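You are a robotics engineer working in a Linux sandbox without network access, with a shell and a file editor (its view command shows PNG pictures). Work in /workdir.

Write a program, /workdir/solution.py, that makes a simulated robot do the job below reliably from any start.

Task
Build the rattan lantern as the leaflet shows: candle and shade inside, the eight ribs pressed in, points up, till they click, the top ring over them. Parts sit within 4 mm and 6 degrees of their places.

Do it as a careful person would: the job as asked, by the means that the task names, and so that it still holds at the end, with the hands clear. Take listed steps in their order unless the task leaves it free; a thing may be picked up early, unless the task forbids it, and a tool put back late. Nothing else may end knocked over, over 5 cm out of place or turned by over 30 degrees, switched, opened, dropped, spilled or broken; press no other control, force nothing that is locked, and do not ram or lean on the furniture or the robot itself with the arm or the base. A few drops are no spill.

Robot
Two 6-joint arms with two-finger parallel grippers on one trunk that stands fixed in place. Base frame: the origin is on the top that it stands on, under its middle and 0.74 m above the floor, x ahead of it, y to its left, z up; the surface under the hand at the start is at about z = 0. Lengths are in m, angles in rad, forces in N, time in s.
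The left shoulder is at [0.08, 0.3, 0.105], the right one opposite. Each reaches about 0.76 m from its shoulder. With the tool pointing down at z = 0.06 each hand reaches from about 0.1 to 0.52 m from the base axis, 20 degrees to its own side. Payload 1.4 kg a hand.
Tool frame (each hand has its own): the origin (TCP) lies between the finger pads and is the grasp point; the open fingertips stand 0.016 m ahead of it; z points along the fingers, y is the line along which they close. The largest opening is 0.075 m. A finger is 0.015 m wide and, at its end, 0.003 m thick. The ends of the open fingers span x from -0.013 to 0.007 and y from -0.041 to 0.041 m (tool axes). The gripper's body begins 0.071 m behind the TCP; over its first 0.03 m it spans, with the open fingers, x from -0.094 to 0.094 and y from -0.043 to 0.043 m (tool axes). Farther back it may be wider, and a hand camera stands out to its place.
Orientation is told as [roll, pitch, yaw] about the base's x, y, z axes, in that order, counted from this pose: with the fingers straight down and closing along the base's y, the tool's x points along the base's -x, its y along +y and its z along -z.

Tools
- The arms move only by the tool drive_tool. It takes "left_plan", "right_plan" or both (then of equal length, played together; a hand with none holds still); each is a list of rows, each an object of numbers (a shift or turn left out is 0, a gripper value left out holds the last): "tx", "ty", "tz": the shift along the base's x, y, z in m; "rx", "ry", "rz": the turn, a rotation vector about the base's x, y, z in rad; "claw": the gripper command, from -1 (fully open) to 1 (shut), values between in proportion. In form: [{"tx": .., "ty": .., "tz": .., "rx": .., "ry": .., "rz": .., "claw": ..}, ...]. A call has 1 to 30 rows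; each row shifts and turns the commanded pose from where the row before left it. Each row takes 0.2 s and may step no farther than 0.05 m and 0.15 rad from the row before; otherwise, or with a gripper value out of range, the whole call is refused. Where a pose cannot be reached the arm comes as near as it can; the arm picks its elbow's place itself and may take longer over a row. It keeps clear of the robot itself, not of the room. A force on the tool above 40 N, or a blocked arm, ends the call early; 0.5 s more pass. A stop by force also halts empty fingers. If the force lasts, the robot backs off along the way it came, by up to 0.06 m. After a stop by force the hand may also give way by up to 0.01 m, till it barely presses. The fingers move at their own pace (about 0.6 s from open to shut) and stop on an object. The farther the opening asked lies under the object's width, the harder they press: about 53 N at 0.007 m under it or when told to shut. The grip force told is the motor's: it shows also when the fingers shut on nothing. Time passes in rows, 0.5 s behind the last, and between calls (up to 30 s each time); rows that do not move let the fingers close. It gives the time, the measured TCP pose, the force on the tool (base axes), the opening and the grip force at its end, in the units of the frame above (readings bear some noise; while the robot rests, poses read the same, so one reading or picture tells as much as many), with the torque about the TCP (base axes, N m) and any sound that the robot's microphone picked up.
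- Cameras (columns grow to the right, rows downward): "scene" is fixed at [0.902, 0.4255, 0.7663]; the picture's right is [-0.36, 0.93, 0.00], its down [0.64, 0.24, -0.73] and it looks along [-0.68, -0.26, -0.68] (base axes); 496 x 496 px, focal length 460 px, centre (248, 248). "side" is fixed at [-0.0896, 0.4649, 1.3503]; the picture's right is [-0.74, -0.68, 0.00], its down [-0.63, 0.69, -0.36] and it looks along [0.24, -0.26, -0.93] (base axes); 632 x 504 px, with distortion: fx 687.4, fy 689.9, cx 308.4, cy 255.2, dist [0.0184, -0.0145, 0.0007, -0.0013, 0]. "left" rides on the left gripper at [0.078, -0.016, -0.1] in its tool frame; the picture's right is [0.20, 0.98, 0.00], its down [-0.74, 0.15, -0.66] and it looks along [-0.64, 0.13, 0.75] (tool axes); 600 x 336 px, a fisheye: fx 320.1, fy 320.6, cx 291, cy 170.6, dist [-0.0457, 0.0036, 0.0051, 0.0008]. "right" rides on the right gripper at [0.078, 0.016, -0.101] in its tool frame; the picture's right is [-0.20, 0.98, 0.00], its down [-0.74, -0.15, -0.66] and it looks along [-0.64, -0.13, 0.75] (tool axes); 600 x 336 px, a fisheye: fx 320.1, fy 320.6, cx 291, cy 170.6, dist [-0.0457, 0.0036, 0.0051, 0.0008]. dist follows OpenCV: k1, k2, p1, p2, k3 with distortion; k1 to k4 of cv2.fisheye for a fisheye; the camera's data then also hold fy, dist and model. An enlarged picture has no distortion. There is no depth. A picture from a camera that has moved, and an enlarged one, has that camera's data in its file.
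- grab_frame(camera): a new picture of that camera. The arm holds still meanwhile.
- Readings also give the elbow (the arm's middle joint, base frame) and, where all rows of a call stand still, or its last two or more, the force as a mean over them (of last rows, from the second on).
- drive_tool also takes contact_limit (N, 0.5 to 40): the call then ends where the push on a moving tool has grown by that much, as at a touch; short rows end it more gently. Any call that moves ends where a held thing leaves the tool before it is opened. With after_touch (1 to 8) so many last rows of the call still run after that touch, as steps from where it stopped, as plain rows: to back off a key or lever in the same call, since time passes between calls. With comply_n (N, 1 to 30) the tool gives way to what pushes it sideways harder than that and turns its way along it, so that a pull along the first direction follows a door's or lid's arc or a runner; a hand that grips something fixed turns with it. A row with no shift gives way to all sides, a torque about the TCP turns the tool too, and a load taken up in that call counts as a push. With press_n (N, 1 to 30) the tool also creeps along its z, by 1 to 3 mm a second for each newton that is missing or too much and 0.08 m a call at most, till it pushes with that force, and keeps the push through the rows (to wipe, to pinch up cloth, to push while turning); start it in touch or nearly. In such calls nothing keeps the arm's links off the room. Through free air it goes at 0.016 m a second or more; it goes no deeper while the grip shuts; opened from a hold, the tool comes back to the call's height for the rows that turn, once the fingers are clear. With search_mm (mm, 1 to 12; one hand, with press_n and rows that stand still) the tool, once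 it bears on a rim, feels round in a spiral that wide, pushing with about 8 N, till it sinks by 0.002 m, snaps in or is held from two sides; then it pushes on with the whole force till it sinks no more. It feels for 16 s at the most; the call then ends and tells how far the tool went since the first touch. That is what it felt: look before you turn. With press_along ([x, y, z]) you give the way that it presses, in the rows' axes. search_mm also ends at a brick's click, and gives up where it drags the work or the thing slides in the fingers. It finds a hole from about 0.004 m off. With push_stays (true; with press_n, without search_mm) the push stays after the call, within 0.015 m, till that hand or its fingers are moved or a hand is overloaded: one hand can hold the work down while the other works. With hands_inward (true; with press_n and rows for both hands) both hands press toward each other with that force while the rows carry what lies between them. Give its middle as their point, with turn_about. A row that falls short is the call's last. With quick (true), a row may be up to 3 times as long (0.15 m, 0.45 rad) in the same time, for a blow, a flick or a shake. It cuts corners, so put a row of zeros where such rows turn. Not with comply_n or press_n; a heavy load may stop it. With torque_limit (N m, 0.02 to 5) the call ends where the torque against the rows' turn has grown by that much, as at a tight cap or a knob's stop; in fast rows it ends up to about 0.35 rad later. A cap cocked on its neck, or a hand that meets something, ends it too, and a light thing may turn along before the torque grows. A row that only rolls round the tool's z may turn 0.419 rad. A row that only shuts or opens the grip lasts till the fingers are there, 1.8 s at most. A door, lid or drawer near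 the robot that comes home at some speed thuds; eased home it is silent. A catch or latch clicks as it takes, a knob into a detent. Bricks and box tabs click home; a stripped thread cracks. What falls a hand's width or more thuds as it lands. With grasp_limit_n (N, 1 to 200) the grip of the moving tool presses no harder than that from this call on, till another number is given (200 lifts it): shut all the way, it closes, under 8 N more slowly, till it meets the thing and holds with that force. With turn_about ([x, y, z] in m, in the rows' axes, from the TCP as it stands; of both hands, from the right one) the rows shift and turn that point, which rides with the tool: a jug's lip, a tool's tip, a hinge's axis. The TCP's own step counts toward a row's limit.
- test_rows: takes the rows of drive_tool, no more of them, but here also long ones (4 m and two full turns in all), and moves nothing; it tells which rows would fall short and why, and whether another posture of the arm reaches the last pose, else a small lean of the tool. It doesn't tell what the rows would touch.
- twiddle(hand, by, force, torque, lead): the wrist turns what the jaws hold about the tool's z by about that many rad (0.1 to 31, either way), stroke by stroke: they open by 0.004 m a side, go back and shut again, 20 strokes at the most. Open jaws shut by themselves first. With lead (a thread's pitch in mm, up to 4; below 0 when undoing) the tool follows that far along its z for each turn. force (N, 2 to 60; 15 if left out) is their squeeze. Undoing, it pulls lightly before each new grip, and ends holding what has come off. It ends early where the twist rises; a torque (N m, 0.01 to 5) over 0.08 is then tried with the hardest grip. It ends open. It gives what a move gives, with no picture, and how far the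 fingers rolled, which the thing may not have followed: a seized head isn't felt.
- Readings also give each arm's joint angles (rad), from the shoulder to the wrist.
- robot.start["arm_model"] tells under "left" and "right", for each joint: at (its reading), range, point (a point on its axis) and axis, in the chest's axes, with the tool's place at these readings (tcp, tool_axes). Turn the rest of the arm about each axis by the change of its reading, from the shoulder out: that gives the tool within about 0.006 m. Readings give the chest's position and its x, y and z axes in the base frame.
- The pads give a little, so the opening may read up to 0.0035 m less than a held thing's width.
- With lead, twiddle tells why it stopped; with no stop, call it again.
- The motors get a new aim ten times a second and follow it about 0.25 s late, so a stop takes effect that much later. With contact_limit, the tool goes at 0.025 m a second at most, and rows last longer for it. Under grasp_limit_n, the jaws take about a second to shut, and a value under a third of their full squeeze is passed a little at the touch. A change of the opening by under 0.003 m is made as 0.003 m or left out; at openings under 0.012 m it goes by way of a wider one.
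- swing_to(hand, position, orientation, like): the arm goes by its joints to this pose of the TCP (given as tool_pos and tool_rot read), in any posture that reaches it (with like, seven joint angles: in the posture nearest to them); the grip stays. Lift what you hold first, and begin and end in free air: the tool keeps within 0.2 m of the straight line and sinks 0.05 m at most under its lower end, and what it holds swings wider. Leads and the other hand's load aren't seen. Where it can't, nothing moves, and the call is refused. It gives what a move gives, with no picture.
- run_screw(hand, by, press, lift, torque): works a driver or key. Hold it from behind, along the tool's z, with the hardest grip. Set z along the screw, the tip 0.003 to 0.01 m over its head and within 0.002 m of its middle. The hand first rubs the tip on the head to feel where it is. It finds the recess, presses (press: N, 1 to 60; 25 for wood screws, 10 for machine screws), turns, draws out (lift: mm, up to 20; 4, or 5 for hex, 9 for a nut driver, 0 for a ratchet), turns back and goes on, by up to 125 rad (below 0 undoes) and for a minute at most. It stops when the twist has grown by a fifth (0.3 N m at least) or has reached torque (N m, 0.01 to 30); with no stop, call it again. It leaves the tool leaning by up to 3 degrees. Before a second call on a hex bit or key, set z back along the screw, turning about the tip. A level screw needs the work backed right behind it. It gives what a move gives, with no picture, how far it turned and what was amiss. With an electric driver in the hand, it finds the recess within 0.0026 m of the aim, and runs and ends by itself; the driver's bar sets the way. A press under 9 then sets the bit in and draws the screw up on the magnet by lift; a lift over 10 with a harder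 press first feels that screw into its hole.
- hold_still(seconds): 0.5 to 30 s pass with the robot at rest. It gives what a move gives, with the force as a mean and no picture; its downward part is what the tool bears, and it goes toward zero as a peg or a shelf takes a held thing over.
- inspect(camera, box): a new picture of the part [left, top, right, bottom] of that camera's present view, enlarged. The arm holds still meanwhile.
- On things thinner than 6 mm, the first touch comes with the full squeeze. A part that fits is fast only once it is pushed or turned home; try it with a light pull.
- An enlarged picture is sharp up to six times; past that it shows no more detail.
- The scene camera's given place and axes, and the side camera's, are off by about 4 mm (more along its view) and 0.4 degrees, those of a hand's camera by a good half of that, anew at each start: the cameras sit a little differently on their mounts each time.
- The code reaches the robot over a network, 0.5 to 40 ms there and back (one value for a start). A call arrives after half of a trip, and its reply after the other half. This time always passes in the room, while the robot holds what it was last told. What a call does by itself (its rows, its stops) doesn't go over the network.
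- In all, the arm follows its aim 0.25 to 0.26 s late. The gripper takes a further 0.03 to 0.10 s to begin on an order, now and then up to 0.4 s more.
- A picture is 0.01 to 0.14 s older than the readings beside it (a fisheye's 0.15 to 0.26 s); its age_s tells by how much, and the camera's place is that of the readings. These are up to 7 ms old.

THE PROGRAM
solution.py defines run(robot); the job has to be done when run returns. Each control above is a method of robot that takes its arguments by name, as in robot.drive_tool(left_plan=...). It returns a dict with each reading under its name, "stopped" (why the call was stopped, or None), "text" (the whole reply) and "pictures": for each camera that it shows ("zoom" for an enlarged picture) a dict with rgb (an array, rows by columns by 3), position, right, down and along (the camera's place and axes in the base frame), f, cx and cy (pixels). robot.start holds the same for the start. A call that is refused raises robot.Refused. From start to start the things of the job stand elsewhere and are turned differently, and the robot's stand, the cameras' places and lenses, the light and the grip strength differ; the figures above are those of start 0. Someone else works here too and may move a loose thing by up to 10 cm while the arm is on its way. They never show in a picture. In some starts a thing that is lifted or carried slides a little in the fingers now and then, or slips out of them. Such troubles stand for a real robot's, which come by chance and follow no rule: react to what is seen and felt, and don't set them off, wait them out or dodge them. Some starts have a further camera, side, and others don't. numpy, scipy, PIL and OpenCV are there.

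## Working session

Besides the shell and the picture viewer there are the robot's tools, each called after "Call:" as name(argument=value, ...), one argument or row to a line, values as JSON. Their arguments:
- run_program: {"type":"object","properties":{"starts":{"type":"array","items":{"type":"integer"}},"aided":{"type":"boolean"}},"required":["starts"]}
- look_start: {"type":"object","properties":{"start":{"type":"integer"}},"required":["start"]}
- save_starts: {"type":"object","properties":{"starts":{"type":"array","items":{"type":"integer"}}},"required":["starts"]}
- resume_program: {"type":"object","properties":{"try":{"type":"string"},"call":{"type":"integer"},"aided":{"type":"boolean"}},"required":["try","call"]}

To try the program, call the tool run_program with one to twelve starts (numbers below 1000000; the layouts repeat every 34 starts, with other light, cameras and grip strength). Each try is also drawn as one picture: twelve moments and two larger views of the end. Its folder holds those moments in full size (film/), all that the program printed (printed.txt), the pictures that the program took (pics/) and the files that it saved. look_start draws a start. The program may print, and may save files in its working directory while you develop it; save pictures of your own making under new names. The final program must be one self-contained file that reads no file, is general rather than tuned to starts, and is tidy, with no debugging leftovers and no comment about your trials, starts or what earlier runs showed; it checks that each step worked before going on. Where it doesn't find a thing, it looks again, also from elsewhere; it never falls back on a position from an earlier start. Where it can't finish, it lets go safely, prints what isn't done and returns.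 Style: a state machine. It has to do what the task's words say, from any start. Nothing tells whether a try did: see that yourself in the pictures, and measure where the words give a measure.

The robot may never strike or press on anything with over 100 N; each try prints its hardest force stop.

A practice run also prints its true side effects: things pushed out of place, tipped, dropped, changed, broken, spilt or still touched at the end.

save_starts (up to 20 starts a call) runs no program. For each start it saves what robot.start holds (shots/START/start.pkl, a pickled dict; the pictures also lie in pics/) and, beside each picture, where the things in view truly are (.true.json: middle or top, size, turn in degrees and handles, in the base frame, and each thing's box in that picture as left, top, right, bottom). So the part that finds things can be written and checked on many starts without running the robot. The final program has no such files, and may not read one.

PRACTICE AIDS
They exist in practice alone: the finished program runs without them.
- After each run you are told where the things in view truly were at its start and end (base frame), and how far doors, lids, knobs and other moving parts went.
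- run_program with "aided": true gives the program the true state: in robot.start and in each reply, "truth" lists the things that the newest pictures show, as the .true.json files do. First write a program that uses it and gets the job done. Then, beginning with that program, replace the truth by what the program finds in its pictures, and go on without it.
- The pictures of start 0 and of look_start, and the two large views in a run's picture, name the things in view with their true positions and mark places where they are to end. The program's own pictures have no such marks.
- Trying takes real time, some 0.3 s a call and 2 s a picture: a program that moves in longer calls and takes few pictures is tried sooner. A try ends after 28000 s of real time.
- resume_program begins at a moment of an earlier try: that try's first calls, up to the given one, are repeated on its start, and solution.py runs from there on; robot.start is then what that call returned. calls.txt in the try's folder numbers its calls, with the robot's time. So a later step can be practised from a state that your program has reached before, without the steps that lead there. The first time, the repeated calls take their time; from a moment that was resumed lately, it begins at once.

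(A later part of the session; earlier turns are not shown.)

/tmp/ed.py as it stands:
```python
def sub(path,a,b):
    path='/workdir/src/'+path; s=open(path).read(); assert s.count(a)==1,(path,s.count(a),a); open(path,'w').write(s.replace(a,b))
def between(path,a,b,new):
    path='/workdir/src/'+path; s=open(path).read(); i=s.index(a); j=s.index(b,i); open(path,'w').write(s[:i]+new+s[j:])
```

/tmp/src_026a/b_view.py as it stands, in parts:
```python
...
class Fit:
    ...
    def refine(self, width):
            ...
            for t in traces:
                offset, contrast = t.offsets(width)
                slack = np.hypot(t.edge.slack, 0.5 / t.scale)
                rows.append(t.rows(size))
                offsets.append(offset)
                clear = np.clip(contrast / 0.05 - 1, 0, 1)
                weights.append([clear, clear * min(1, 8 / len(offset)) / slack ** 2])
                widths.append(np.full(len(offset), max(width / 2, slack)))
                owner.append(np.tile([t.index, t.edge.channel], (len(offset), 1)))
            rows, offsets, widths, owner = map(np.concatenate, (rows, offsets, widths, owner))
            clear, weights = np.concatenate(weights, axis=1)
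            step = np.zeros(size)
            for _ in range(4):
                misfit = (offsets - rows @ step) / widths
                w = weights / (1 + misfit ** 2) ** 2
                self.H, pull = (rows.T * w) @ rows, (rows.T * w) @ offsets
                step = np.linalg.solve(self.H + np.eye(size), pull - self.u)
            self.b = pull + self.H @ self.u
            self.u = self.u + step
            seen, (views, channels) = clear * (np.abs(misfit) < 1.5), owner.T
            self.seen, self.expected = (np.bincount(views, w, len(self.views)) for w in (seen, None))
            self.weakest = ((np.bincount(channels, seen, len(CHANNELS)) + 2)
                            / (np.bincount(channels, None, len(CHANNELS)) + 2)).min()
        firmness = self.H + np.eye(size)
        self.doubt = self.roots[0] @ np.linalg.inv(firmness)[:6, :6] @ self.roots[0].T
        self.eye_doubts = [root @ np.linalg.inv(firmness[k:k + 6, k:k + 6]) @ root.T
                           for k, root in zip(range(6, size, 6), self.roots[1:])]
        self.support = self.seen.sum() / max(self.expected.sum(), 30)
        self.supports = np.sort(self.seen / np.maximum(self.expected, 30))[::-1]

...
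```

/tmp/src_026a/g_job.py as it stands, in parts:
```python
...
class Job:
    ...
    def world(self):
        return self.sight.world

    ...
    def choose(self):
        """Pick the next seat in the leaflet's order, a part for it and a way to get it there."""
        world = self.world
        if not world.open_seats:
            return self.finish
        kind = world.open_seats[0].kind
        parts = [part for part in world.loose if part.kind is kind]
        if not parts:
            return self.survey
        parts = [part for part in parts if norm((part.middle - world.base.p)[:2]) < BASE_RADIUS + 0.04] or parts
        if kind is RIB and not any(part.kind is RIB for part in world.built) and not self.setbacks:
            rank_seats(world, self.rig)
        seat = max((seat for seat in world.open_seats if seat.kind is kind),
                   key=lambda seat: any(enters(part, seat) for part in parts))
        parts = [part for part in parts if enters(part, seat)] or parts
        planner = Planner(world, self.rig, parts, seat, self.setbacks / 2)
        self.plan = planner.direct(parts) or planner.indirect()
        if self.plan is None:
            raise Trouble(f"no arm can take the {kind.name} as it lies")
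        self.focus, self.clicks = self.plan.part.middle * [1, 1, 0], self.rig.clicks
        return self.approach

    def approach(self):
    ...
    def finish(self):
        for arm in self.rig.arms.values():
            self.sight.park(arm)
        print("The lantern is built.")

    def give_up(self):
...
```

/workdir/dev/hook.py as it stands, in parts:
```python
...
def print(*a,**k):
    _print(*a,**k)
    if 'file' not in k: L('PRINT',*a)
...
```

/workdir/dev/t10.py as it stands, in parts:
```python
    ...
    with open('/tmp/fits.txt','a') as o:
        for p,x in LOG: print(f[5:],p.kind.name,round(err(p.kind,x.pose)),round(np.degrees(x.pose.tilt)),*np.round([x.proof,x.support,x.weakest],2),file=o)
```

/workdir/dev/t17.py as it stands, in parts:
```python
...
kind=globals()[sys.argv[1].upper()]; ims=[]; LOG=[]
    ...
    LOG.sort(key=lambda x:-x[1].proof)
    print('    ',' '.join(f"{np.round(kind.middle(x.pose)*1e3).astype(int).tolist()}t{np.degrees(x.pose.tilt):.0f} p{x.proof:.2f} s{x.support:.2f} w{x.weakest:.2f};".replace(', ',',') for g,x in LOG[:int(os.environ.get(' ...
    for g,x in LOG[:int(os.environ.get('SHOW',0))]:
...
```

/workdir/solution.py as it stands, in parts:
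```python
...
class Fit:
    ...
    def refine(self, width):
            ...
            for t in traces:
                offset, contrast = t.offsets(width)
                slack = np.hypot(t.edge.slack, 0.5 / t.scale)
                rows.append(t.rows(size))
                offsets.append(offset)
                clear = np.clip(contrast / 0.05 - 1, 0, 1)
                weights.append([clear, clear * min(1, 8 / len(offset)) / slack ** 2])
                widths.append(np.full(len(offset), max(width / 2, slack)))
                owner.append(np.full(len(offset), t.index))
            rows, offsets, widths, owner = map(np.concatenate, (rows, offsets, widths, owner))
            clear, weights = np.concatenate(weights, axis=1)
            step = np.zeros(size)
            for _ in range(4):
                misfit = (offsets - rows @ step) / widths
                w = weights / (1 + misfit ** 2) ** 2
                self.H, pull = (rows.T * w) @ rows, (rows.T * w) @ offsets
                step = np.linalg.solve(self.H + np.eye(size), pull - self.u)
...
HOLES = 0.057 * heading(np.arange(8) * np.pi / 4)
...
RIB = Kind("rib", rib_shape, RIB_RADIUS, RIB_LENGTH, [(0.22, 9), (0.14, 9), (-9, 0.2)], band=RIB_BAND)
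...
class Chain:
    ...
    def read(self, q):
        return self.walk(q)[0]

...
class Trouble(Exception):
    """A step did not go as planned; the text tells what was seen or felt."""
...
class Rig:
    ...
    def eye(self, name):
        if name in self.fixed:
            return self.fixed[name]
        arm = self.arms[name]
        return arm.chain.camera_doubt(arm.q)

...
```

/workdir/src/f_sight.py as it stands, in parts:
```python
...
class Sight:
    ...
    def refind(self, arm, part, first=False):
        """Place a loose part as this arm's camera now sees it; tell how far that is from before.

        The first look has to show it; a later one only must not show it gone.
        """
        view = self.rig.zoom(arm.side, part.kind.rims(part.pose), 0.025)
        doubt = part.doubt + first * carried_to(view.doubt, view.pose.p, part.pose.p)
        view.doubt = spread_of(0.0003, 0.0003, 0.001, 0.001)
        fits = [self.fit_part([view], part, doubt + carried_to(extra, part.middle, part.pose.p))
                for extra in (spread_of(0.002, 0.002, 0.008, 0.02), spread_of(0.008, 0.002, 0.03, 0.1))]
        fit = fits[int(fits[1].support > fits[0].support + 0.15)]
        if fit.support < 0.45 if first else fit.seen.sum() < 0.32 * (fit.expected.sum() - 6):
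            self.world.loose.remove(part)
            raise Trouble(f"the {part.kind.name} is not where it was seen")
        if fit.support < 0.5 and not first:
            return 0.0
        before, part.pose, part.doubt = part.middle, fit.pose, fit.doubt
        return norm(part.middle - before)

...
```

```bash
cd /workdir && cat src/d_rig.py
```

```text
# ---------------------------------------------------------------- driving and looking

OPEN_WIDTH = 0.075
ROW_KEYS = ("tx", "ty", "tz", "rx", "ry", "rz")
NO_LOAD = np.zeros((0, 4))

# Balls that fill a finger (x, z, radius) and the rest of the hand (x, y, z, radius), in mm.
FINGER = np.array([(-2, 14, 2), (5, 14, 2), (-10, 4, 2.5), (-2, 4, 2.5), (5, 4, 2.5),
                   (-20, -7, 3), (-8, -7, 3), (4, -7, 3), (-31, -19, 4), (-19, -19, 4),
                   (-8, -19, 4), (3, -19, 4), (-43, -34, 7), (-28, -34, 7), (-13, -34, 7),
                   (1, -34, 7), (-60, -54, 12), (-32, -54, 12), (-4, -54, 12), (-85, -63, 12)]) / 1e3
PALM = np.array([(x, y, -80, 14) for x in (-82, -56, -30, -5) for y in (-31, 0, 31)]
                + [(-44, 0, z, 32) for z in (-110, -145, -180)] + [(-82, 0, -100, 18)]) / 1e3
LINK_RADII = [0.058] + [0.046] * 8


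class Trouble(Exception):
    """A step did not go as planned; the text tells what was seen or felt."""


@dataclass
class Wish:
    """A view that is wanted: of the needed points, from about this distance and elevation (degrees).

    It should show the welcome points too, come from another side than the eyes in unlike,
    and have none of the twins behind the points.
    """
    needed: np.ndarray
    distance: float
    elevation: float
    unlike: tuple = ()
    welcome: tuple = ()
    twins: tuple = ()


class Arm:
    """Poses here are true ones; only aim and reading are in the motors' terms."""

    def __init__(self, rig, side):
        self.rig, self.side = rig, side
        self.chain = Chain(rig.robot.start, side)
        self.linkage = Linkage(self.chain)
        self.foot = self.linkage.foot
        self.column = Drum(Pose(self.foot), 0.06, 0, 0.25)
        self.plinth = Block(Pose(self.foot), [-0.052, -0.118, 0], [0.052, 0.118, 0.064])
        stalk = np.linspace([-0.015, 0, -0.125], self.chain.mount.at([0, 0, -0.011]), 8)
        self.palm = np.vstack([PALM, np.c_[stalk, [0.006] * 7 + [0.02]]])
        self.load, self.lag = NO_LOAD, np.zeros(6)
        self.note(rig.robot.start)
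        self.aim = self.reading

    def note(self, reply):
        side = self.side
        self.reading = Pose(reply[side + "_tool_pos"], from_rpy(reply[side + "_tool_rot"]))
        self.width = reply[side + "_grip_width"]
        q = np.array(reply[side + "_joint angles"])[self.chain.used]
        exact = self.chain.solve(self.reading, q, true=False, margin=-0.05)
        self.q = q if exact is None else exact

    @property
    def hand(self):
        return self.chain.hand(self.q)

    @property
    def other(self):
        return self.rig.arms["left" if self.side == "right" else "right"]

    def hand_balls(self, width=None):
        """The hand as balls (x, y, z, radius) in its own frame."""
        x, z, r = FINGER.T
        y = (self.width if width is None else width) / 2 + r
        return np.vstack([np.c_[x, y, z, r], np.c_[x, -y, z, r], self.palm])

    def balls(self, hands, width=None, load=NO_LOAD):
        """The arm with its hand and a load as centres and radii, for each of these hand poses."""
        joints = self.linkage.forward(self.linkage.inverse(hands)[0])[1]
        shoulder, elbow, knuckle, wrist = np.moveaxis(joints, -2, 0)
        motor = wrist + 0.066 * unit(np.cross(wrist - knuckle, np.cross(UP, wrist - self.foot)))
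        links = [*np.linspace(elbow, knuckle, 6), *np.linspace(shoulder, elbow, 5)[2:4], motor]
        own = np.vstack([self.hand_balls(width), load])
        return (np.concatenate([np.stack(links, -2), hands.at(own[:, :3])], -2),
                np.r_[LINK_RADII, own[:, 3]])

    def solid(self, hand=None, load=NO_LOAD):
        return Balls(*self.balls(hand or self.hand, load=load))

    def gaps(self, hands, solids, width=None, load=NO_LOAD):
        """For each hand pose, the balls' centres and their gaps to the solids and the arms' feet."""
        centres, radii = self.balls(hands, width, load)
        gaps = nearest([*solids, self.other.column, self.other.plinth], centres)
        hand = np.s_[..., len(LINK_RADII):]
        gaps[hand] = np.minimum(gaps, nearest([self.column, self.plinth], centres))[hand]
        return centres, gaps - radii

    def clearance(self, hands, solids, width=None, load=NO_LOAD):
        return self.gaps(hands, solids, width, load)[1].min(-1)

    def angles_for(self, hand):
        q = self.chain.solve(hand, self.linkage.inverse(hand)[0])
        if q is None:
            raise Trouble(f"a pose is out of the {self.side} arm's reach")
        return q

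    def send(self, aims, opening=None, **options):
        """Command these read poses, one a row, and give the last reply."""
        rows = []
        for aim in aims:
            rows.append(dict(zip(ROW_KEYS, map(float, self.aim.gap(aim)))))
            self.aim = aim
        if opening is not None:
            rows[0]["claw"] = float(np.clip(1 - 2 * opening / OPEN_WIDTH, -1, 1))
        for first in range(0, len(rows), 30):
            reply = self.rig.call("drive_tool", **{self.side + "_plan": rows[first:first + 30]}, **options)
            if reply["stopped"] or "out of reach" in reply["text"]:
                self.aim = self.reading
                raise Trouble(f"the {self.side} arm stopped: {reply['stopped'] or 'out of reach'}")
        return reply

    def grip(self, opening):
        self.send([self.aim], opening)

    def move(self, *goals, step=0.02, touching=False):
        """Go in straight lines through these poses; in free air, learn how far the joints lag."""
        aims = [self.aim]
        for goal in goals:
            start, q = aims[-1], self.angles_for(goal)
            gap = start.gap(self.chain.read(q + self.lag))
            count = int(max(norm(gap[:3]) / step, norm(gap[3:]) / min(0.12, 6 * step))) + 1
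            aims += [start.nudged(gap * k / count) for k in range(1, count + 1)]
        reply = self.send(aims[1:])
        if not touching:
            self.lag = np.clip(self.lag + 0.7 * (q - self.q), -0.04, 0.04)
        return reply

    def press(self, goal, forces, done):
        """Push straight down toward the goal, harder step by step till done() holds, and ease off."""
        bias = self.lag
        for k, force in enumerate(forces):
            if done():
                break
            q = self.angles_for(goal.shifted(UP * min(0, self.hand.p[2] - goal.p[2])))
            if k > 0:
                bias = bias + 0.7 * (q - self.q)
            aim = self.chain.read(q + bias - force * self.chain.yielding(self.q))
            self.send([self.aim.nudged(self.aim.gap(aim) / 2), aim])
        self.move(goal.shifted(UP * (self.hand.p[2] - goal.p[2])), step=0.01, touching=True)

    def touch_down(self):
        """Lower the hand till it or its load meets something."""
        with suppress(Trouble):
            self.send([self.aim.shifted(-depth * UP) for depth in np.arange(1, 31) * 0.01], contact_limit=8)

    def rise(self, height=0.24):
        """Lift the hand over the things on the table, leaning and shifting it as its reach needs."""
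        hand = self.hand
        if hand.p[2] < height - 0.02:
            out = heading(bearing(hand.p - self.foot))
            lean, back, short = grid(rad(np.arange(-21, 60, 7)), np.arange(-2, 5) * 0.03, np.arange(4) / 4)
            steps = np.hstack([np.outer((1 - short) * (height - hand.p[2]), UP) - np.outer(back, out),
                               np.outer(lean, np.cross(out, UP))])
            rooms = [self.linkage.inverse(hand.nudged(share * steps))[1] for share in (0.5, 1)]
            shortfall = np.maximum([[0.1], [0.2]] - np.array(rooms), 0).sum(0)
            with suppress(Trouble):
                self.move(hand.nudged(steps[np.argmin(abs(lean) + 8 * abs(back) + 8 * short + 30 * shortfall)]))

    def route(self, goal, solids):
        """Joint angles between which the arm can sweep freely to the goal, or None."""
        solids = solids + [self.other.solid(load=self.other.load)]
        ends = self.linkage.inverse(self.hand)[0], self.linkage.inverse(goal)[0]
        low, high = self.linkage.limits.T + [[0.1], [-0.1]]
        places, room = self.gaps(self.linkage.forward(np.array(ends))[0], solids, load=self.load)

        def free(angles):
            """Near an end, each ball may be as close to things as it is there."""
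            centres, gaps = self.gaps(self.linkage.forward(angles)[0], solids, load=self.load)
            wanted = (room - 0.003 + 0.15 * norm(centres[:, None] - places, axis=-1)).min(1)
            return (gaps > np.minimum(wanted, 0.022)).all(-1)

        def passable(a, b):
            way = np.linspace(a, b, int(np.abs(b - a).max() / 0.03) + 2)
            return free(way[2::5]).all() and free(way).all()

        if passable(*ends):
            return []
        random = self.rig.random
        for scatter in 0.15, 0.25, 0.4:
            along = random.uniform(-0.1, 1.1, (200, 1))
            nodes = ends[0] + along * (ends[1] - ends[0]) + random.normal(0, scatter, (200, 6)) * SWAY
            nodes = nodes[((nodes > low) & (nodes < high)).all(1)]
            nodes = nodes[self.linkage.inverse(self.linkage.forward(nodes)[0])[1] > 0.1]
            nodes = np.vstack([ends, nodes[free(nodes)]])
            way = shortest_way(nodes, passable)
            if way is not None:
                return way
        return None

    def travel(self, goal, solids, opening=None):
        """Go to the goal round the solids and the other arm, and only there set the fingers'
        opening; tell whether there was a way."""
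        vias = self.route(goal, solids)
        if vias is None:
            return False
        aims, start, self.lag = [], self.q, np.zeros(6)
        for stop in [*(self.linkage.forward(via)[0] for via in vias), goal]:
            end = self.chain.solve(stop, self.linkage.inverse(stop)[0], margin=0.02)
            if end is None:
                return False
            hands = self.linkage.forward(np.linspace(start, end, 9))[0]
            gaps = np.array([hands[k].gap(hands[k + 1]) for k in range(8)]).reshape(8, 2, 3)
            count = int(8 * (norm(gaps, axis=-1) / [0.035, 0.12]).max()) + 1
            shares = np.r_[0.4, np.arange(1, count), count - 0.3, count] / count
            aims += [self.chain.read(start + (end - start) * share) for share in shares]
            start = end
        self.send(aims)
        if norm(self.hand.p - goal.p) > 0.025:
            self.aim = self.reading
            raise Trouble(f"the {self.side} arm did not arrive")
        if opening is not None and abs(opening - self.width) > 0.003:
            self.grip(opening)
        return True

    def vantages(self, wish, screens):
        """Hand poses for the wished view past the screens, the best first, and how much each misses."""
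        random, count = self.rig.random, 12000
        needed, distance, elevation = wish.needed, wish.distance, rad(wish.elevation)
        points, middle = np.vstack([needed, *wish.welcome]), np.mean(needed, axis=0)
        lens, mount = self.rig.lenses[self.side], self.chain.mount
        far = distance * np.exp(random.normal(0, 0.22, count))
        high = np.clip(random.normal(elevation, 0.28, count), 0.15, 1.55)
        around, spin = random.uniform(-np.pi, np.pi, (2, count))
        out = np.cos(high)[:, None] * heading(around) + np.sin(high)[:, None] * UP
        rays = lens.ray(random.uniform([0.15, 0.12], [0.85, 0.45], (count, 2)) * lens.size)
        eyes = Pose(middle + far[:, None] * out, about(out, spin) @ swing(rays, -out))
        hands = eyes @ mount.inverse
        angles, room = self.linkage.inverse(hands)
        cost = (2 * np.log(far / distance) ** 2 + (high - elevation) ** 2
                + 0.05 * np.abs(angles - self.q).sum(-1) + 0.05 * (angles[:, 4] - np.pi / 2) ** 2)
        for eye in wish.unlike:
            cost += np.maximum(out @ unit(eye - middle), 0) ** 4
        keep = np.flatnonzero(room > 0.12)
        keep = keep[np.argsort(cost[keep])[:1200]]
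        hands, eyes, cost = hands[keep], eyes[keep], cost[keep]
        local, own = hands.inverse.at(points), self.hand_balls(0)
        seen = (lens.inside(lens.project(mount.local(local)), 15)
                & ~Balls(own[:, :3], own[:, 3]).hides(local, mount.p)
                & ~hidden_by(screens, points, eyes.p[:, None])
                & ~hidden_by(wish.twins, 3 * points - 2 * eyes.p[:, None], eyes.p[:, None]))
        missed = 1 - seen[:, :len(needed)].mean(1)
        order = np.argsort(cost + 4 * missed + 1.5 * (1 - seen.mean(1)))
        return hands[order], missed[order]

    def go_to_any(self, hands, solids, margin, opening=None):
        """Travel to the first of these poses that is free and has a way; tell whether one had."""
        crowd, tried = solids + [self.other.solid(load=self.other.load)], 0
        for first in range(0, len(hands.p), 60):
            some = hands[first:first + 60]
            for k in np.flatnonzero(self.clearance(some, crowd) > margin):
                if self.travel(some[k], solids, opening):
                    return True
                tried += 1
                if tried == 3:
                    return False
        return False

    def rests(self):
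        """Poses in which the arm is drawn back and up, the outward ones first."""
        azimuth, reach = grid(rad(np.array([30, 50, 10, 70, -10, -30, -50])), [0.22, 0.3])
        azimuth = azimuth * np.sign(self.foot[1])
        return Pose(self.foot + reach[:, None] * heading(azimuth) + 0.28 * UP, tool_axes(azimuth, rad(38)))


SWAY = np.array([0.7, 1, 1, 1, 0.5, 0.5])


def shortest_way(nodes, passable):
    """The nodes on a short way from the first to the second, testing only the steps it needs."""
    lengths = norm((nodes[:, None] - nodes) / SWAY, axis=-1)
    costs, sure = lengths + lengths ** 2 / 3 + 0.3, set()
    for _ in range(40):
        before, way = dijkstra(costs, indices=1, return_predecessors=True)[1], [0]
        while way[-1] > 1 or len(way) == 1:
            way.append(before[way[-1]])
        if way[-1] != 1:
            return None
        for a, b in zip(way, way[1:]):
            if (a, b) not in sure and not passable(nodes[a], nodes[b]):
                costs[a, b] = costs[b, a] = np.inf
                break
            sure.add((a, b))
        else:
            return list(nodes[way[1:-1]])
    return None


class Rig:
    """The robot with its two arms and its cameras."""

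    def __init__(self, robot):
        self.robot, self.random, self.clicks = robot, np.random.default_rng(0), 0
        self.arms = {side: Arm(self, side) for side in ("left", "right")}
        pictures = robot.start["pictures"]
        self.lenses = {name: Lens(picture) for name, picture in pictures.items()}
        self.fixed = {name: (camera_pose(picture), spread_of(0.005, 0.005, 0.007, 0.007))
                      for name, picture in pictures.items() if name not in self.arms}

    def call(self, control, **arguments):
        """Use a control, note the readings, and keep count of the push fits that are heard to be home."""
        reply = getattr(self.robot, control)(**arguments)
        for arm in self.arms.values():
            if arm.side + "_tool_pos" in reply:
                arm.note(reply)
        heard = reply.get("heard") or ""
        self.clicks += heard.count("snap") - heard.count("pop")
        return reply

    def eye(self, name):
        if name in self.fixed:
            return self.fixed[name]
        arm = self.arms[name]
        return arm.chain.camera_doubt(arm.q)

    def solids(self):
        return [solid for arm in self.arms.values() for solid in (arm.solid(), arm.column)]

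    def sees(self, name, points, screens):
        """The share of these points that the camera has in plain sight."""
        eye, lens = self.eye(name)[0], self.lenses[name]
        return np.mean(lens.inside(lens.project(eye.local(points)))
                       & ~hidden_by(self.solids() + screens, points, eye.p))

    def view(self, name, picture):
        angles = self.arms[name].q if name in self.arms else None
        return View(name, picture, *self.eye(name), angles, self.solids())

    def frame(self, name):
        return self.view(name, self.call("grab_frame", camera=name)["pictures"][name])

    def zoom(self, name, points, margin=0.01):
        """An enlarged view of the space round these points."""
        eye, lens = self.eye(name)[0], self.lenses[name]
        cloud = np.reshape(points, (-1, 1, 3)) + margin * np.vstack([np.eye(3), -np.eye(3)])
        uv = np.clip(lens.project(eye.local(cloud.reshape(-1, 3))), 0, lens.size)
        low, high = uv.min(0), uv.max(0)
        side = np.minimum(max((high - low).max(), lens.size.max() / 6), lens.size)
        low = np.clip((low + high - side) / 2, 0, lens.size - side)
        box = [int(v) for v in (*low, *(low + side))]
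        return self.view(name, self.call("inspect", camera=name, box=box)["pictures"]["zoom"])

    def learn(self, fit):
        """Better a camera's pose from a fit of its one view to something that is known."""
        view = fit.views[0]
        eye, firmness = fit.sighting()
        if view.name in self.arms:
            self.arms[view.name].chain.learn(view.angles, eye, firmness)
        else:
            pose, doubt = self.fixed[view.name]
            doubt = np.linalg.inv(np.linalg.inv(doubt) + firmness)
            self.fixed[view.name] = pose.nudged(doubt @ firmness @ pose.gap(eye)), doubt
```

```bash
cd /workdir && cat src/a_geom.py src/b1_space.py src/c_arm.py
```

```text
from contextlib import suppress
from copy import copy
from dataclasses import dataclass
from functools import cached_property

import cv2
import numpy as np
from scipy.sparse.csgraph import dijkstra

AHEAD, LEFT, UP = np.eye(3)
TOOL_DOWN = np.diag([-1.0, 1.0, -1.0])
CROSSING = -np.cross(np.eye(3)[:, None], np.eye(3)).reshape(3, 9)
rad = np.radians
norm = np.linalg.norm


# ---------------------------------------------------------------- geometry

def turn(v):
    """Rotation matrix of a rotation vector, or of each in an array."""
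    v = np.asarray(v, float)
    if v.ndim == 1:
        return cv2.Rodrigues(v)[0]
    angle, K = norm(v, axis=-1)[..., None, None], skew(unit(v))
    return np.eye(3) + np.sin(angle) * K + (1 - np.cos(angle)) * K @ K


def about(axis, angle):
    return turn(np.asarray(angle, float)[..., None] * axis)


def turn_of(R):
    """Rotation vector of a rotation matrix."""
    v = np.array([R[2, 1] - R[1, 2], R[0, 2] - R[2, 0], R[1, 0] - R[0, 1]]) / 2
    s, c = norm(v), (np.trace(R) - 1) / 2
    if c < -0.99:
        return cv2.Rodrigues(R)[0].ravel()
    return v if s < 1e-9 else v * np.arctan2(s, c) / s


def from_rpy(rpy):
    return about(UP, rpy[2]) @ about(LEFT, rpy[1]) @ about(AHEAD, rpy[0]) @ TOOL_DOWN


def squared_up(M):
    U, _, V = np.linalg.svd(np.asarray(M, float))
    return U @ V


def unit(v):
    return v / (norm(v, axis=-1, keepdims=True) + 1e-12)


def skew(v):
    return (v @ CROSSING).reshape(v.shape + (3,))


def heading(a):
    a = np.asarray(a, float)
    return np.stack([np.cos(a), np.sin(a), 0 * a], -1)


def bearing(v):
    return np.arctan2(v[..., 1], v[..., 0])


def wrap(a, period=2 * np.pi):
    return (a + period / 2) % period - period / 2


def swing(a, b):
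    """The least rotation that takes direction a to direction b."""
    return about(unit(np.cross(a, b + 1e-9)), angle_between(a, b))


def angle_between(a, b):
    return np.arctan2(norm(np.cross(a, b), axis=-1), (a * b).sum(-1))


def grid(*ranges):
    """Every combination of these values, as flat arrays."""
    return [a.ravel() for a in np.meshgrid(*ranges, indexing="ij")]


class Pose:
    """A place p with axes R (columns), or an array of such."""

    def __init__(self, p, R=np.eye(3)):
        self.p, self.R = np.array(p, float), R
        if self.p.shape[:-1] != R.shape[:-2]:
            shape = np.broadcast_shapes(self.p.shape[:-1], R.shape[:-2])
            self.p, self.R = np.broadcast_to(p, shape + (3,)), np.broadcast_to(R, shape + (3, 3))

    def __matmul__(self, other):
        return Pose(self.p + (self.R @ other.p[..., None])[..., 0], self.R @ other.R)

    def __getitem__(self, index):
        return Pose(self.p[index], self.R[index])

    @property
    def inverse(self):
        return Pose(-(self.p[..., None, :] @ self.R)[..., 0, :], self.R.swapaxes(-1, -2))

    @property
    def z(self):
        return self.R[..., 2]

    @property
    def tilt(self):
        return angle_between(self.z, UP)

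    def at(self, local):
        local = np.asarray(local, float)
        return (self.p if local.ndim == 1 else self.p[..., None, :]) + local @ self.R.swapaxes(-1, -2)

    def local(self, points):
        return (np.asarray(points, float) - self.p) @ self.R

    def shifted(self, d):
        return Pose(self.p + d, self.R)

    def nudged(self, x):
        return Pose(self.p + x[..., :3], turn(x[..., 3:]) @ self.R)

    def gap(self, other):
        """The shift and turn that take this pose to the other."""
        return np.concatenate([other.p - self.p, turn_of(other.R @ self.R.T)])


def tool_axes(azimuth, lean, roll=0.0, sideways=0.0):
    """Fingers down, rolled, then leaned so that they point forward along the azimuth."""
    return (about(UP, azimuth) @ about(-LEFT, lean) @ about(AHEAD, sideways) @ about(UP, roll)
            @ TOOL_DOWN)


# ---------------------------------------------------------------- solids
# Each tells how far points lie from it, and which points it hides from an eye.

class Drum:
    """A cylinder along its pose's z, or with a bore a tube."""

    def __init__(self, pose, radius, low, high, bore=None):
        self.pose, self.radius, self.low, self.high, self.bore = pose, radius, low, high, bore

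    def distance(self, points):
        local = self.pose.local(points)
        r = np.hypot(local[..., 0], local[..., 1])
        out = r - self.radius if self.bore is None else np.maximum(r - self.radius, self.bore - r)
        beyond = np.maximum(self.low - local[..., 2], local[..., 2] - self.high)
        return np.where((out > 0) & (beyond > 0), np.hypot(out, beyond), np.maximum(out, beyond))

    def hides(self, points, eye):
        start = self.pose.local(points)
        ray = self.pose.local(eye) - start
        ends = (np.array([self.low, self.high]) - start[..., 2:]) / (ray[..., 2:] + 1e-12)
        enter, leave = np.maximum(ends.min(-1), 0), np.minimum(ends.max(-1), 1)

        def radius_at(t):
            return norm(start[..., :2] + t[..., None] * ray[..., :2], axis=-1)

        nearest = -(start * ray)[..., :2].sum(-1) / ((ray[..., :2] ** 2).sum(-1) + 1e-12)
        crossing = (leave > enter) & (radius_at(np.clip(nearest, enter, leave)) < self.radius)
        return crossing & (np.maximum(radius_at(enter), radius_at(leave)) > (self.bore or 0))


class Block:
    def __init__(self, pose, low, high):
        self.pose, self.corners = pose, np.array([low, high], float)

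    def distance(self, points):
        local = self.pose.local(points)
        out = np.maximum(self.corners[0] - local, local - self.corners[1])
        return norm(np.maximum(out, 0), axis=-1) + np.minimum(out.max(-1), 0)

    def hides(self, points, eye):
        start = self.pose.local(points)
        ray = self.pose.local(eye) - start + 1e-12
        first, second = ((corner - start) / ray for corner in self.corners)
        enter, leave = np.minimum(first, second).max(-1), np.maximum(first, second).min(-1)
        return np.minimum(leave, 1) > np.maximum(enter, 0)


class Balls:
    def __init__(self, centres, radii):
        self.centres, self.radii = centres, radii

    def squares(self, points):
        return ((points ** 2).sum(-1, keepdims=True) - 2 * points @ self.centres.T
                + (self.centres ** 2).sum(1))

    def distance(self, points):
        return (np.sqrt(np.abs(self.squares(points))) - self.radii).min(-1)

    def hides(self, points, eye):
        """The last stretch to the eye is left out: that is the camera's own housing."""
        ray, length = unit(eye - points), norm(eye - points, axis=-1, keepdims=True)
        along = ray @ self.centres.T - (ray * points).sum(-1, keepdims=True)
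        t = np.clip(along, 0, length - 0.04)
        return (self.squares(points) - 2 * t * along + t * t < (self.radii + 0.003) ** 2).any(-1)


def nearest(solids, points):
    return np.min([solid.distance(points) for solid in solids], axis=0)


def hidden_by(solids, points, eye):
    hidden = np.zeros((points - eye).shape[:-1], bool)
    for solid in solids:
        hidden |= solid.hides(points, eye)
    return hidden


# ---------------------------------------------------------------- arm model

class Linkage:
    """An arm's plain geometry, for many poses at once: a turntable, three hinges in a plane,
    a wrist that swings out of that plane, and a roll."""

    STRAIGHT = np.array([0, 0, 0, 0, np.pi / 2, 0])

    def __init__(self, chain):
        tool, P, A = chain.walk(self.STRAIGHT)
        self.limits = chain.limits
        self.signs = np.sign(A[range(6), [2, 1, 1, 1, 0, 2]])
        self.foot = P[0] * [1, 1, 0]
        wrist = np.array([P[5, 0], P[5, 1], P[4, 2]])
        self.tool = Pose(tool.p - wrist)
        links = np.diff([self.foot, P[1], P[2], P[3], wrist], axis=0)
        self.links = links[:, 2] + 1j * links[:, 0]

    def forward(self, q):
        """The hand's pose, and the places of shoulder, elbow, forearm's end and wrist."""
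        a = (q - self.STRAIGHT) * self.signs
        pitch = np.cumsum(a[..., :4] * [0, 1, 1, 1], -1)
        plane = np.cumsum(self.links * np.exp(1j * pitch), -1)[..., None]
        joints = self.foot + plane.real * UP + plane.imag * heading(a[..., :1])
        R = (about(UP, a[..., 0]) @ about(LEFT, pitch[..., 3]) @ about(AHEAD, a[..., 4])
             @ about(UP, a[..., 5]))
        return Pose(joints[..., 3, :], R) @ self.tool, joints

    def inverse(self, hand):
        """The angles for a hand's pose, and the room that is left to the joints' ends."""
        wrist = (hand @ self.tool.inverse).p - self.foot
        azimuth = bearing(wrist)
        R = about(-UP, azimuth) @ hand.R
        pitch = np.arctan2(R[..., 0, 2], R[..., 2, 2])
        post, upper, fore, last = self.links
        span = wrist[..., 2] + 1j * norm(wrist[..., :2], axis=-1) - post - last * np.exp(1j * pitch)
        cosine = (abs(span) ** 2 - abs(upper) ** 2 - abs(fore) ** 2) / (2 * abs(upper * fore))
        bend = np.arccos(np.clip(cosine, -1, 1))
        elbow = bend - np.angle(fore / upper)
        shoulder = np.angle(span / (upper + fore * np.exp(1j * elbow)))
        a = [azimuth, shoulder, elbow, wrap(pitch - shoulder - elbow),
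             -np.arcsin(np.clip(R[..., 1, 2], -1, 1)), np.arctan2(R[..., 1, 0], R[..., 1, 1])]
        q = self.STRAIGHT + np.stack(a, -1) * self.signs
        room = np.minimum(q - self.limits[:, 0], self.limits[:, 1] - q).min(-1)
        return q, np.minimum(room, bend - 0.35)


class Chain:
    """One arm's kinematics: as the motors read it, and as the pictures show it to be.

    The errors are, per joint, a small shift and turn of its axis, a zero offset, a gain
    and a sag under gravity, and last the shift and turn of the camera on its mount.
    """

    MASSES = (1.3, 1.0, 0.4, 0.9)
    STIFFNESS = np.array([340, 340, 480, 14, 14, 14])
    SPREAD = np.r_[[0.012, 0.012, 0.008], [0.007] * 3, ([0.0015] * 3 + [0.005] * 3) * 5,
                   [0.02, 0.02, 0.02, 0.04, 0.04, 0.04], [0.008] * 6,
                   [0.0, 0.002, 0.002, 0.005, 0.005, 0.005], [0.002] * 3, [0.005] * 3]
    PLAY = np.array([0.0004] * 3 + [0.0015] * 3)

    def __init__(self, start, side):
        model, chest = start["arm_model"][side], np.array(start["chest position"])
        self.used = [i for i, (low, high) in enumerate(model["range"]) if high > low]
        self.rest = np.array(model["at"])[self.used]
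        self.limits = np.array(model["range"])[self.used]
        self.points = np.array(model["point"])[self.used] + chest
        self.axes = unit(np.array(model["axis"])[self.used])
        self.tool = Pose(model["tcp"] + chest, squared_up(np.transpose(model["tool_axes"])))
        self.given_mount = self.tool.inverse @ camera_pose(start["pictures"][side])
        self.errors = np.zeros(len(self.SPREAD))
        self.doubt = np.diag(self.SPREAD ** 2)
        self.sightings = []

    def walk(self, q, shifts=None):
        """Tool pose, joint points and joint axes at these angles."""
        R, t = np.eye(3), np.zeros(3)
        points, axes = np.empty((6, 3)), np.empty((6, 3))
        for i in range(6):
            point = self.points[i]
            if shifts is not None:
                bent = R @ turn(shifts[i, 3:])
                t, R = t + R @ (point + shifts[i, :3]) - bent @ point, bent
            points[i], axes[i] = R @ point + t, R @ self.axes[i]
            R = R @ turn(self.axes[i] * (q[i] - self.rest[i]))
            t = points[i] - R @ point
        return Pose(t, R) @ self.tool, points, axes

    def read(self, q):
        return self.walk(q)[0]

    def yielding(self, q):
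        """How far the joints give way for each newton with which the hand pushes down."""
        hand, P, A = self.walk(q)
        return np.cross(A, hand.p - P)[:, 2] / self.STIFFNESS

    def gravity(self, q):
        tool, P, A = self.walk(q)
        middles = np.array([(P[1] + P[2]) / 2, (P[2] + P[3]) / 2, P[4], tool.p - 0.12 * tool.z])
        weights = 9.81 * np.array(self.MASSES) * (np.arange(6)[:, None] <= [1, 2, 3, 5])
        lever = ((middles[None] - P[:, None]) * weights[..., None]).sum(1)
        return A[:, 1] * lever[:, 0] - A[:, 0] * lever[:, 1]

    def bent(self, q):
        e = self.errors
        return self.walk(q + e[36:42] + e[42:48] * (q - self.rest) + e[48:54] * self.gravity(q),
                         e[:36].reshape(6, 6))

    def hand(self, q):
        return self.bent(q)[0]

    @property
    def mount(self):
        return self.given_mount.nudged(self.errors[54:])

    def camera(self, q):
        """The camera's pose, and how its shift and turn depend on the errors."""
        hand, P, A = self.bent(q)
        eye = hand @ self.mount
        J = np.zeros((6, len(self.errors)))
        for i in range(6):
            link = self.link_axes(q, i)
            J[:3, 6 * i:6 * i + 3] = J[3:, 6 * i + 3:6 * i + 6] = link
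            J[:3, 6 * i + 3:6 * i + 6] = -skew(eye.p - P[i]) @ link
        J[:, 36:42] = np.vstack([np.cross(A, eye.p - P).T, A.T])
        J[:, 42:48] = J[:, 36:42] * (q - self.rest)
        J[:, 48:54] = J[:, 36:42] * self.gravity(q)
        J[:3, 54:57] = J[3:, 57:60] = hand.R
        return eye, J

    def link_axes(self, q, joint):
        R = np.eye(3)
        for i in range(joint):
            R = R @ turn(self.axes[i] * (q[i] - self.rest[i]))
        return R

    def camera_doubt(self, q):
        eye, J = self.camera(q)
        return eye, J @ self.doubt @ J.T + np.diag(self.PLAY ** 2)

    def learn(self, q, eye, firmness):
        """Take in that at angles q the camera was seen at this pose, with this information."""
        play = np.diag(self.PLAY ** 2)
        self.sightings.append((q, eye, firmness @ np.linalg.inv(np.eye(6) + play @ firmness)))
        self.fit_errors()

    def fit_errors(self):
        s = self.SPREAD
        for _ in range(2):
            H, b = np.eye(len(s)), np.zeros(len(s))
            for angles, seen, weight in self.sightings:
                expected, J = self.camera(angles)
                H += (J * s).T @ weight @ (J * s)
                b += (J * s).T @ weight @ (expected.gap(seen) + J @ self.errors)
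            inverse = np.linalg.inv(H)
            self.errors = s * (inverse @ b)
        self.doubt = inverse * np.outer(s, s)

    def pull_on(self, landmark):
        """How firmly the sightings hold the landmark that they rest on, and whither they pull it."""
        firmness = pull = coupling = 0
        for angles, seen, weight in self.sightings:
            expected, J = self.camera(angles)
            lever = carrier(landmark.p, seen.p)
            firmness += lever.T @ weight @ lever
            pull += lever.T @ weight @ seen.gap(expected)
            coupling += J.T @ weight @ lever
        return firmness - coupling.T @ self.doubt @ coupling, pull

    def follow(self, motion):
        """Move the sightings along with their landmark."""
        self.sightings = [(angles, motion @ seen, weight) for angles, seen, weight in self.sightings]
        self.fit_errors()

    def solve(self, goal, q, true=True, margin=0.0):
        """Angles near q that bring the hand to the goal, or None."""
        scale = np.array([1, 1, 1, 0.25, 0.25, 0.25])
        low, high = self.limits[:, 0] + margin, self.limits[:, 1] - margin
        for _ in range(25):
            hand, P, A = self.bent(q) if true else self.walk(q)
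            miss = hand.gap(goal) * scale
            if np.abs(miss).max() < 1e-5:
                return q
            J = np.vstack([np.cross(A, hand.p - P).T, A.T]) * scale[:, None]
            step = np.linalg.solve(J.T @ J + 2e-5 * np.eye(6), J.T @ miss)
            moved = np.clip(q + step * min(1, 0.6 / np.abs(step).max()), low, high)
            if np.abs(moved - q).max() < 1e-5:
                break
            q = moved
        return None
```

```bash
cd /workdir && for d in runs/02[0-5]*; do echo -n "$(basename $d):$(ls $d/pics 2>/dev/null | grep -c side) "; done; echo; for n in $(ls shots | sort -n); do echo -n "$n:$(ls shots/$n/pics | grep -c 'side.png') "; done; echo; du -sh runs; df -h . | tail -1; grep -n weakest src/*.py
```

```text
020_start46:0 021_start34:4 021_start36:6 021_start37:6 021_start38:8 021_start42:4 021_start52:4 021_start53:4 021_start62:6 021_start63:4 021_start64:8 022_start42:2 023_start42:0 024_start34:12 024_start35:6 024_start36:10 024_start37:8 024_start38:12 024_start42:6 025_start34:72 025_start35:20 025_start36:22 025_start38:58 025_start53:30 025_start62:56 
0:1 1:1 2:1 3:1 4:1 5:1 6:1 7:1 8:1 9:1 10:1 11:1 12:1 13:1 14:1 15:1 16:1 17:1 18:1 19:1 20:1 21:1 22:1 23:1 24:1 25:1 26:1 27:1 28:1 29:1 30:1 31:1 32:1 33:1 34:1 35:1 36:1 46:1 53:1 62:1 63:1 100:1 1001:1 2002:1 3003:1 4004:1 50005:1 60006:1 70007:1 80008:1 123456:1 234567:1 345678:1 900009:1 
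5.3G	runs
/dev/vda        252G  6.9G   75G   9% /
src/b_view.py:304:        self.weakest = 0.0
src/b_view.py:328:            self.weakest = ((np.bincount(channels, seen, len(CHANNELS)) + 2)
```

```bash
cd /workdir && python3 - <<'E'
exec(open('/tmp/ed.py').read())
sub('b_view.py',"        self.weakest = 0.0\n","")
sub('b_view.py',"owner.append(np.tile([t.index, t.edge.channel], (len(offset), 1)))","owner.append(np.full(len(offset), t.index))")
between('b_view.py',"            seen, (views, channels) = clear","        firmness = self.H + np.eye(size)",
"""            seen = clear * (np.abs(misfit) < 1.5)
            self.seen, self.expected = (np.bincount(owner, w, len(self.views)) for w in (seen, None))
""")
sub('g_job.py',"""        if self.plan is None:
            raise Trouble(f"no arm can take the {kind.name} as it lies")
""","""        if self.plan is None:
            self.focus = parts[0].middle * [1, 1, 0]
            world.loose.remove(parts[0])
            raise Trouble(f"no arm can take the {kind.name} as it seems to lie")
""")
sub('g_job.py',"""        print("The lantern is built.")
""","""        print(f"All parts are in their places; {self.rig.clicks} of {len(HOLES)} ribs were heard to click.")
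""")
sub('f_sight.py',"""        if fit.support < 0.45 if first else fit.seen.sum() < 0.32 * (fit.expected.sum() - 6):
""","""        least = 0.45 if part.kind is RIB else 0.36
        if fit.support < least if first else fit.seen.sum() < 0.32 * (fit.expected.sum() - 6):
""")
E
sed -i 's/ w{x.weakest:.2f}//' dev/t17.py; sed -i 's/,x.weakest\]/]/' dev/t10.py
echo "_OPT.update(VIEWS=True,NOSIDE=True)" > dev/opt.py; ./build.sh dev/hook.py; python3 -c "import ast;ast.parse(open('solution.py').read())"
```

```text
(no output)
```

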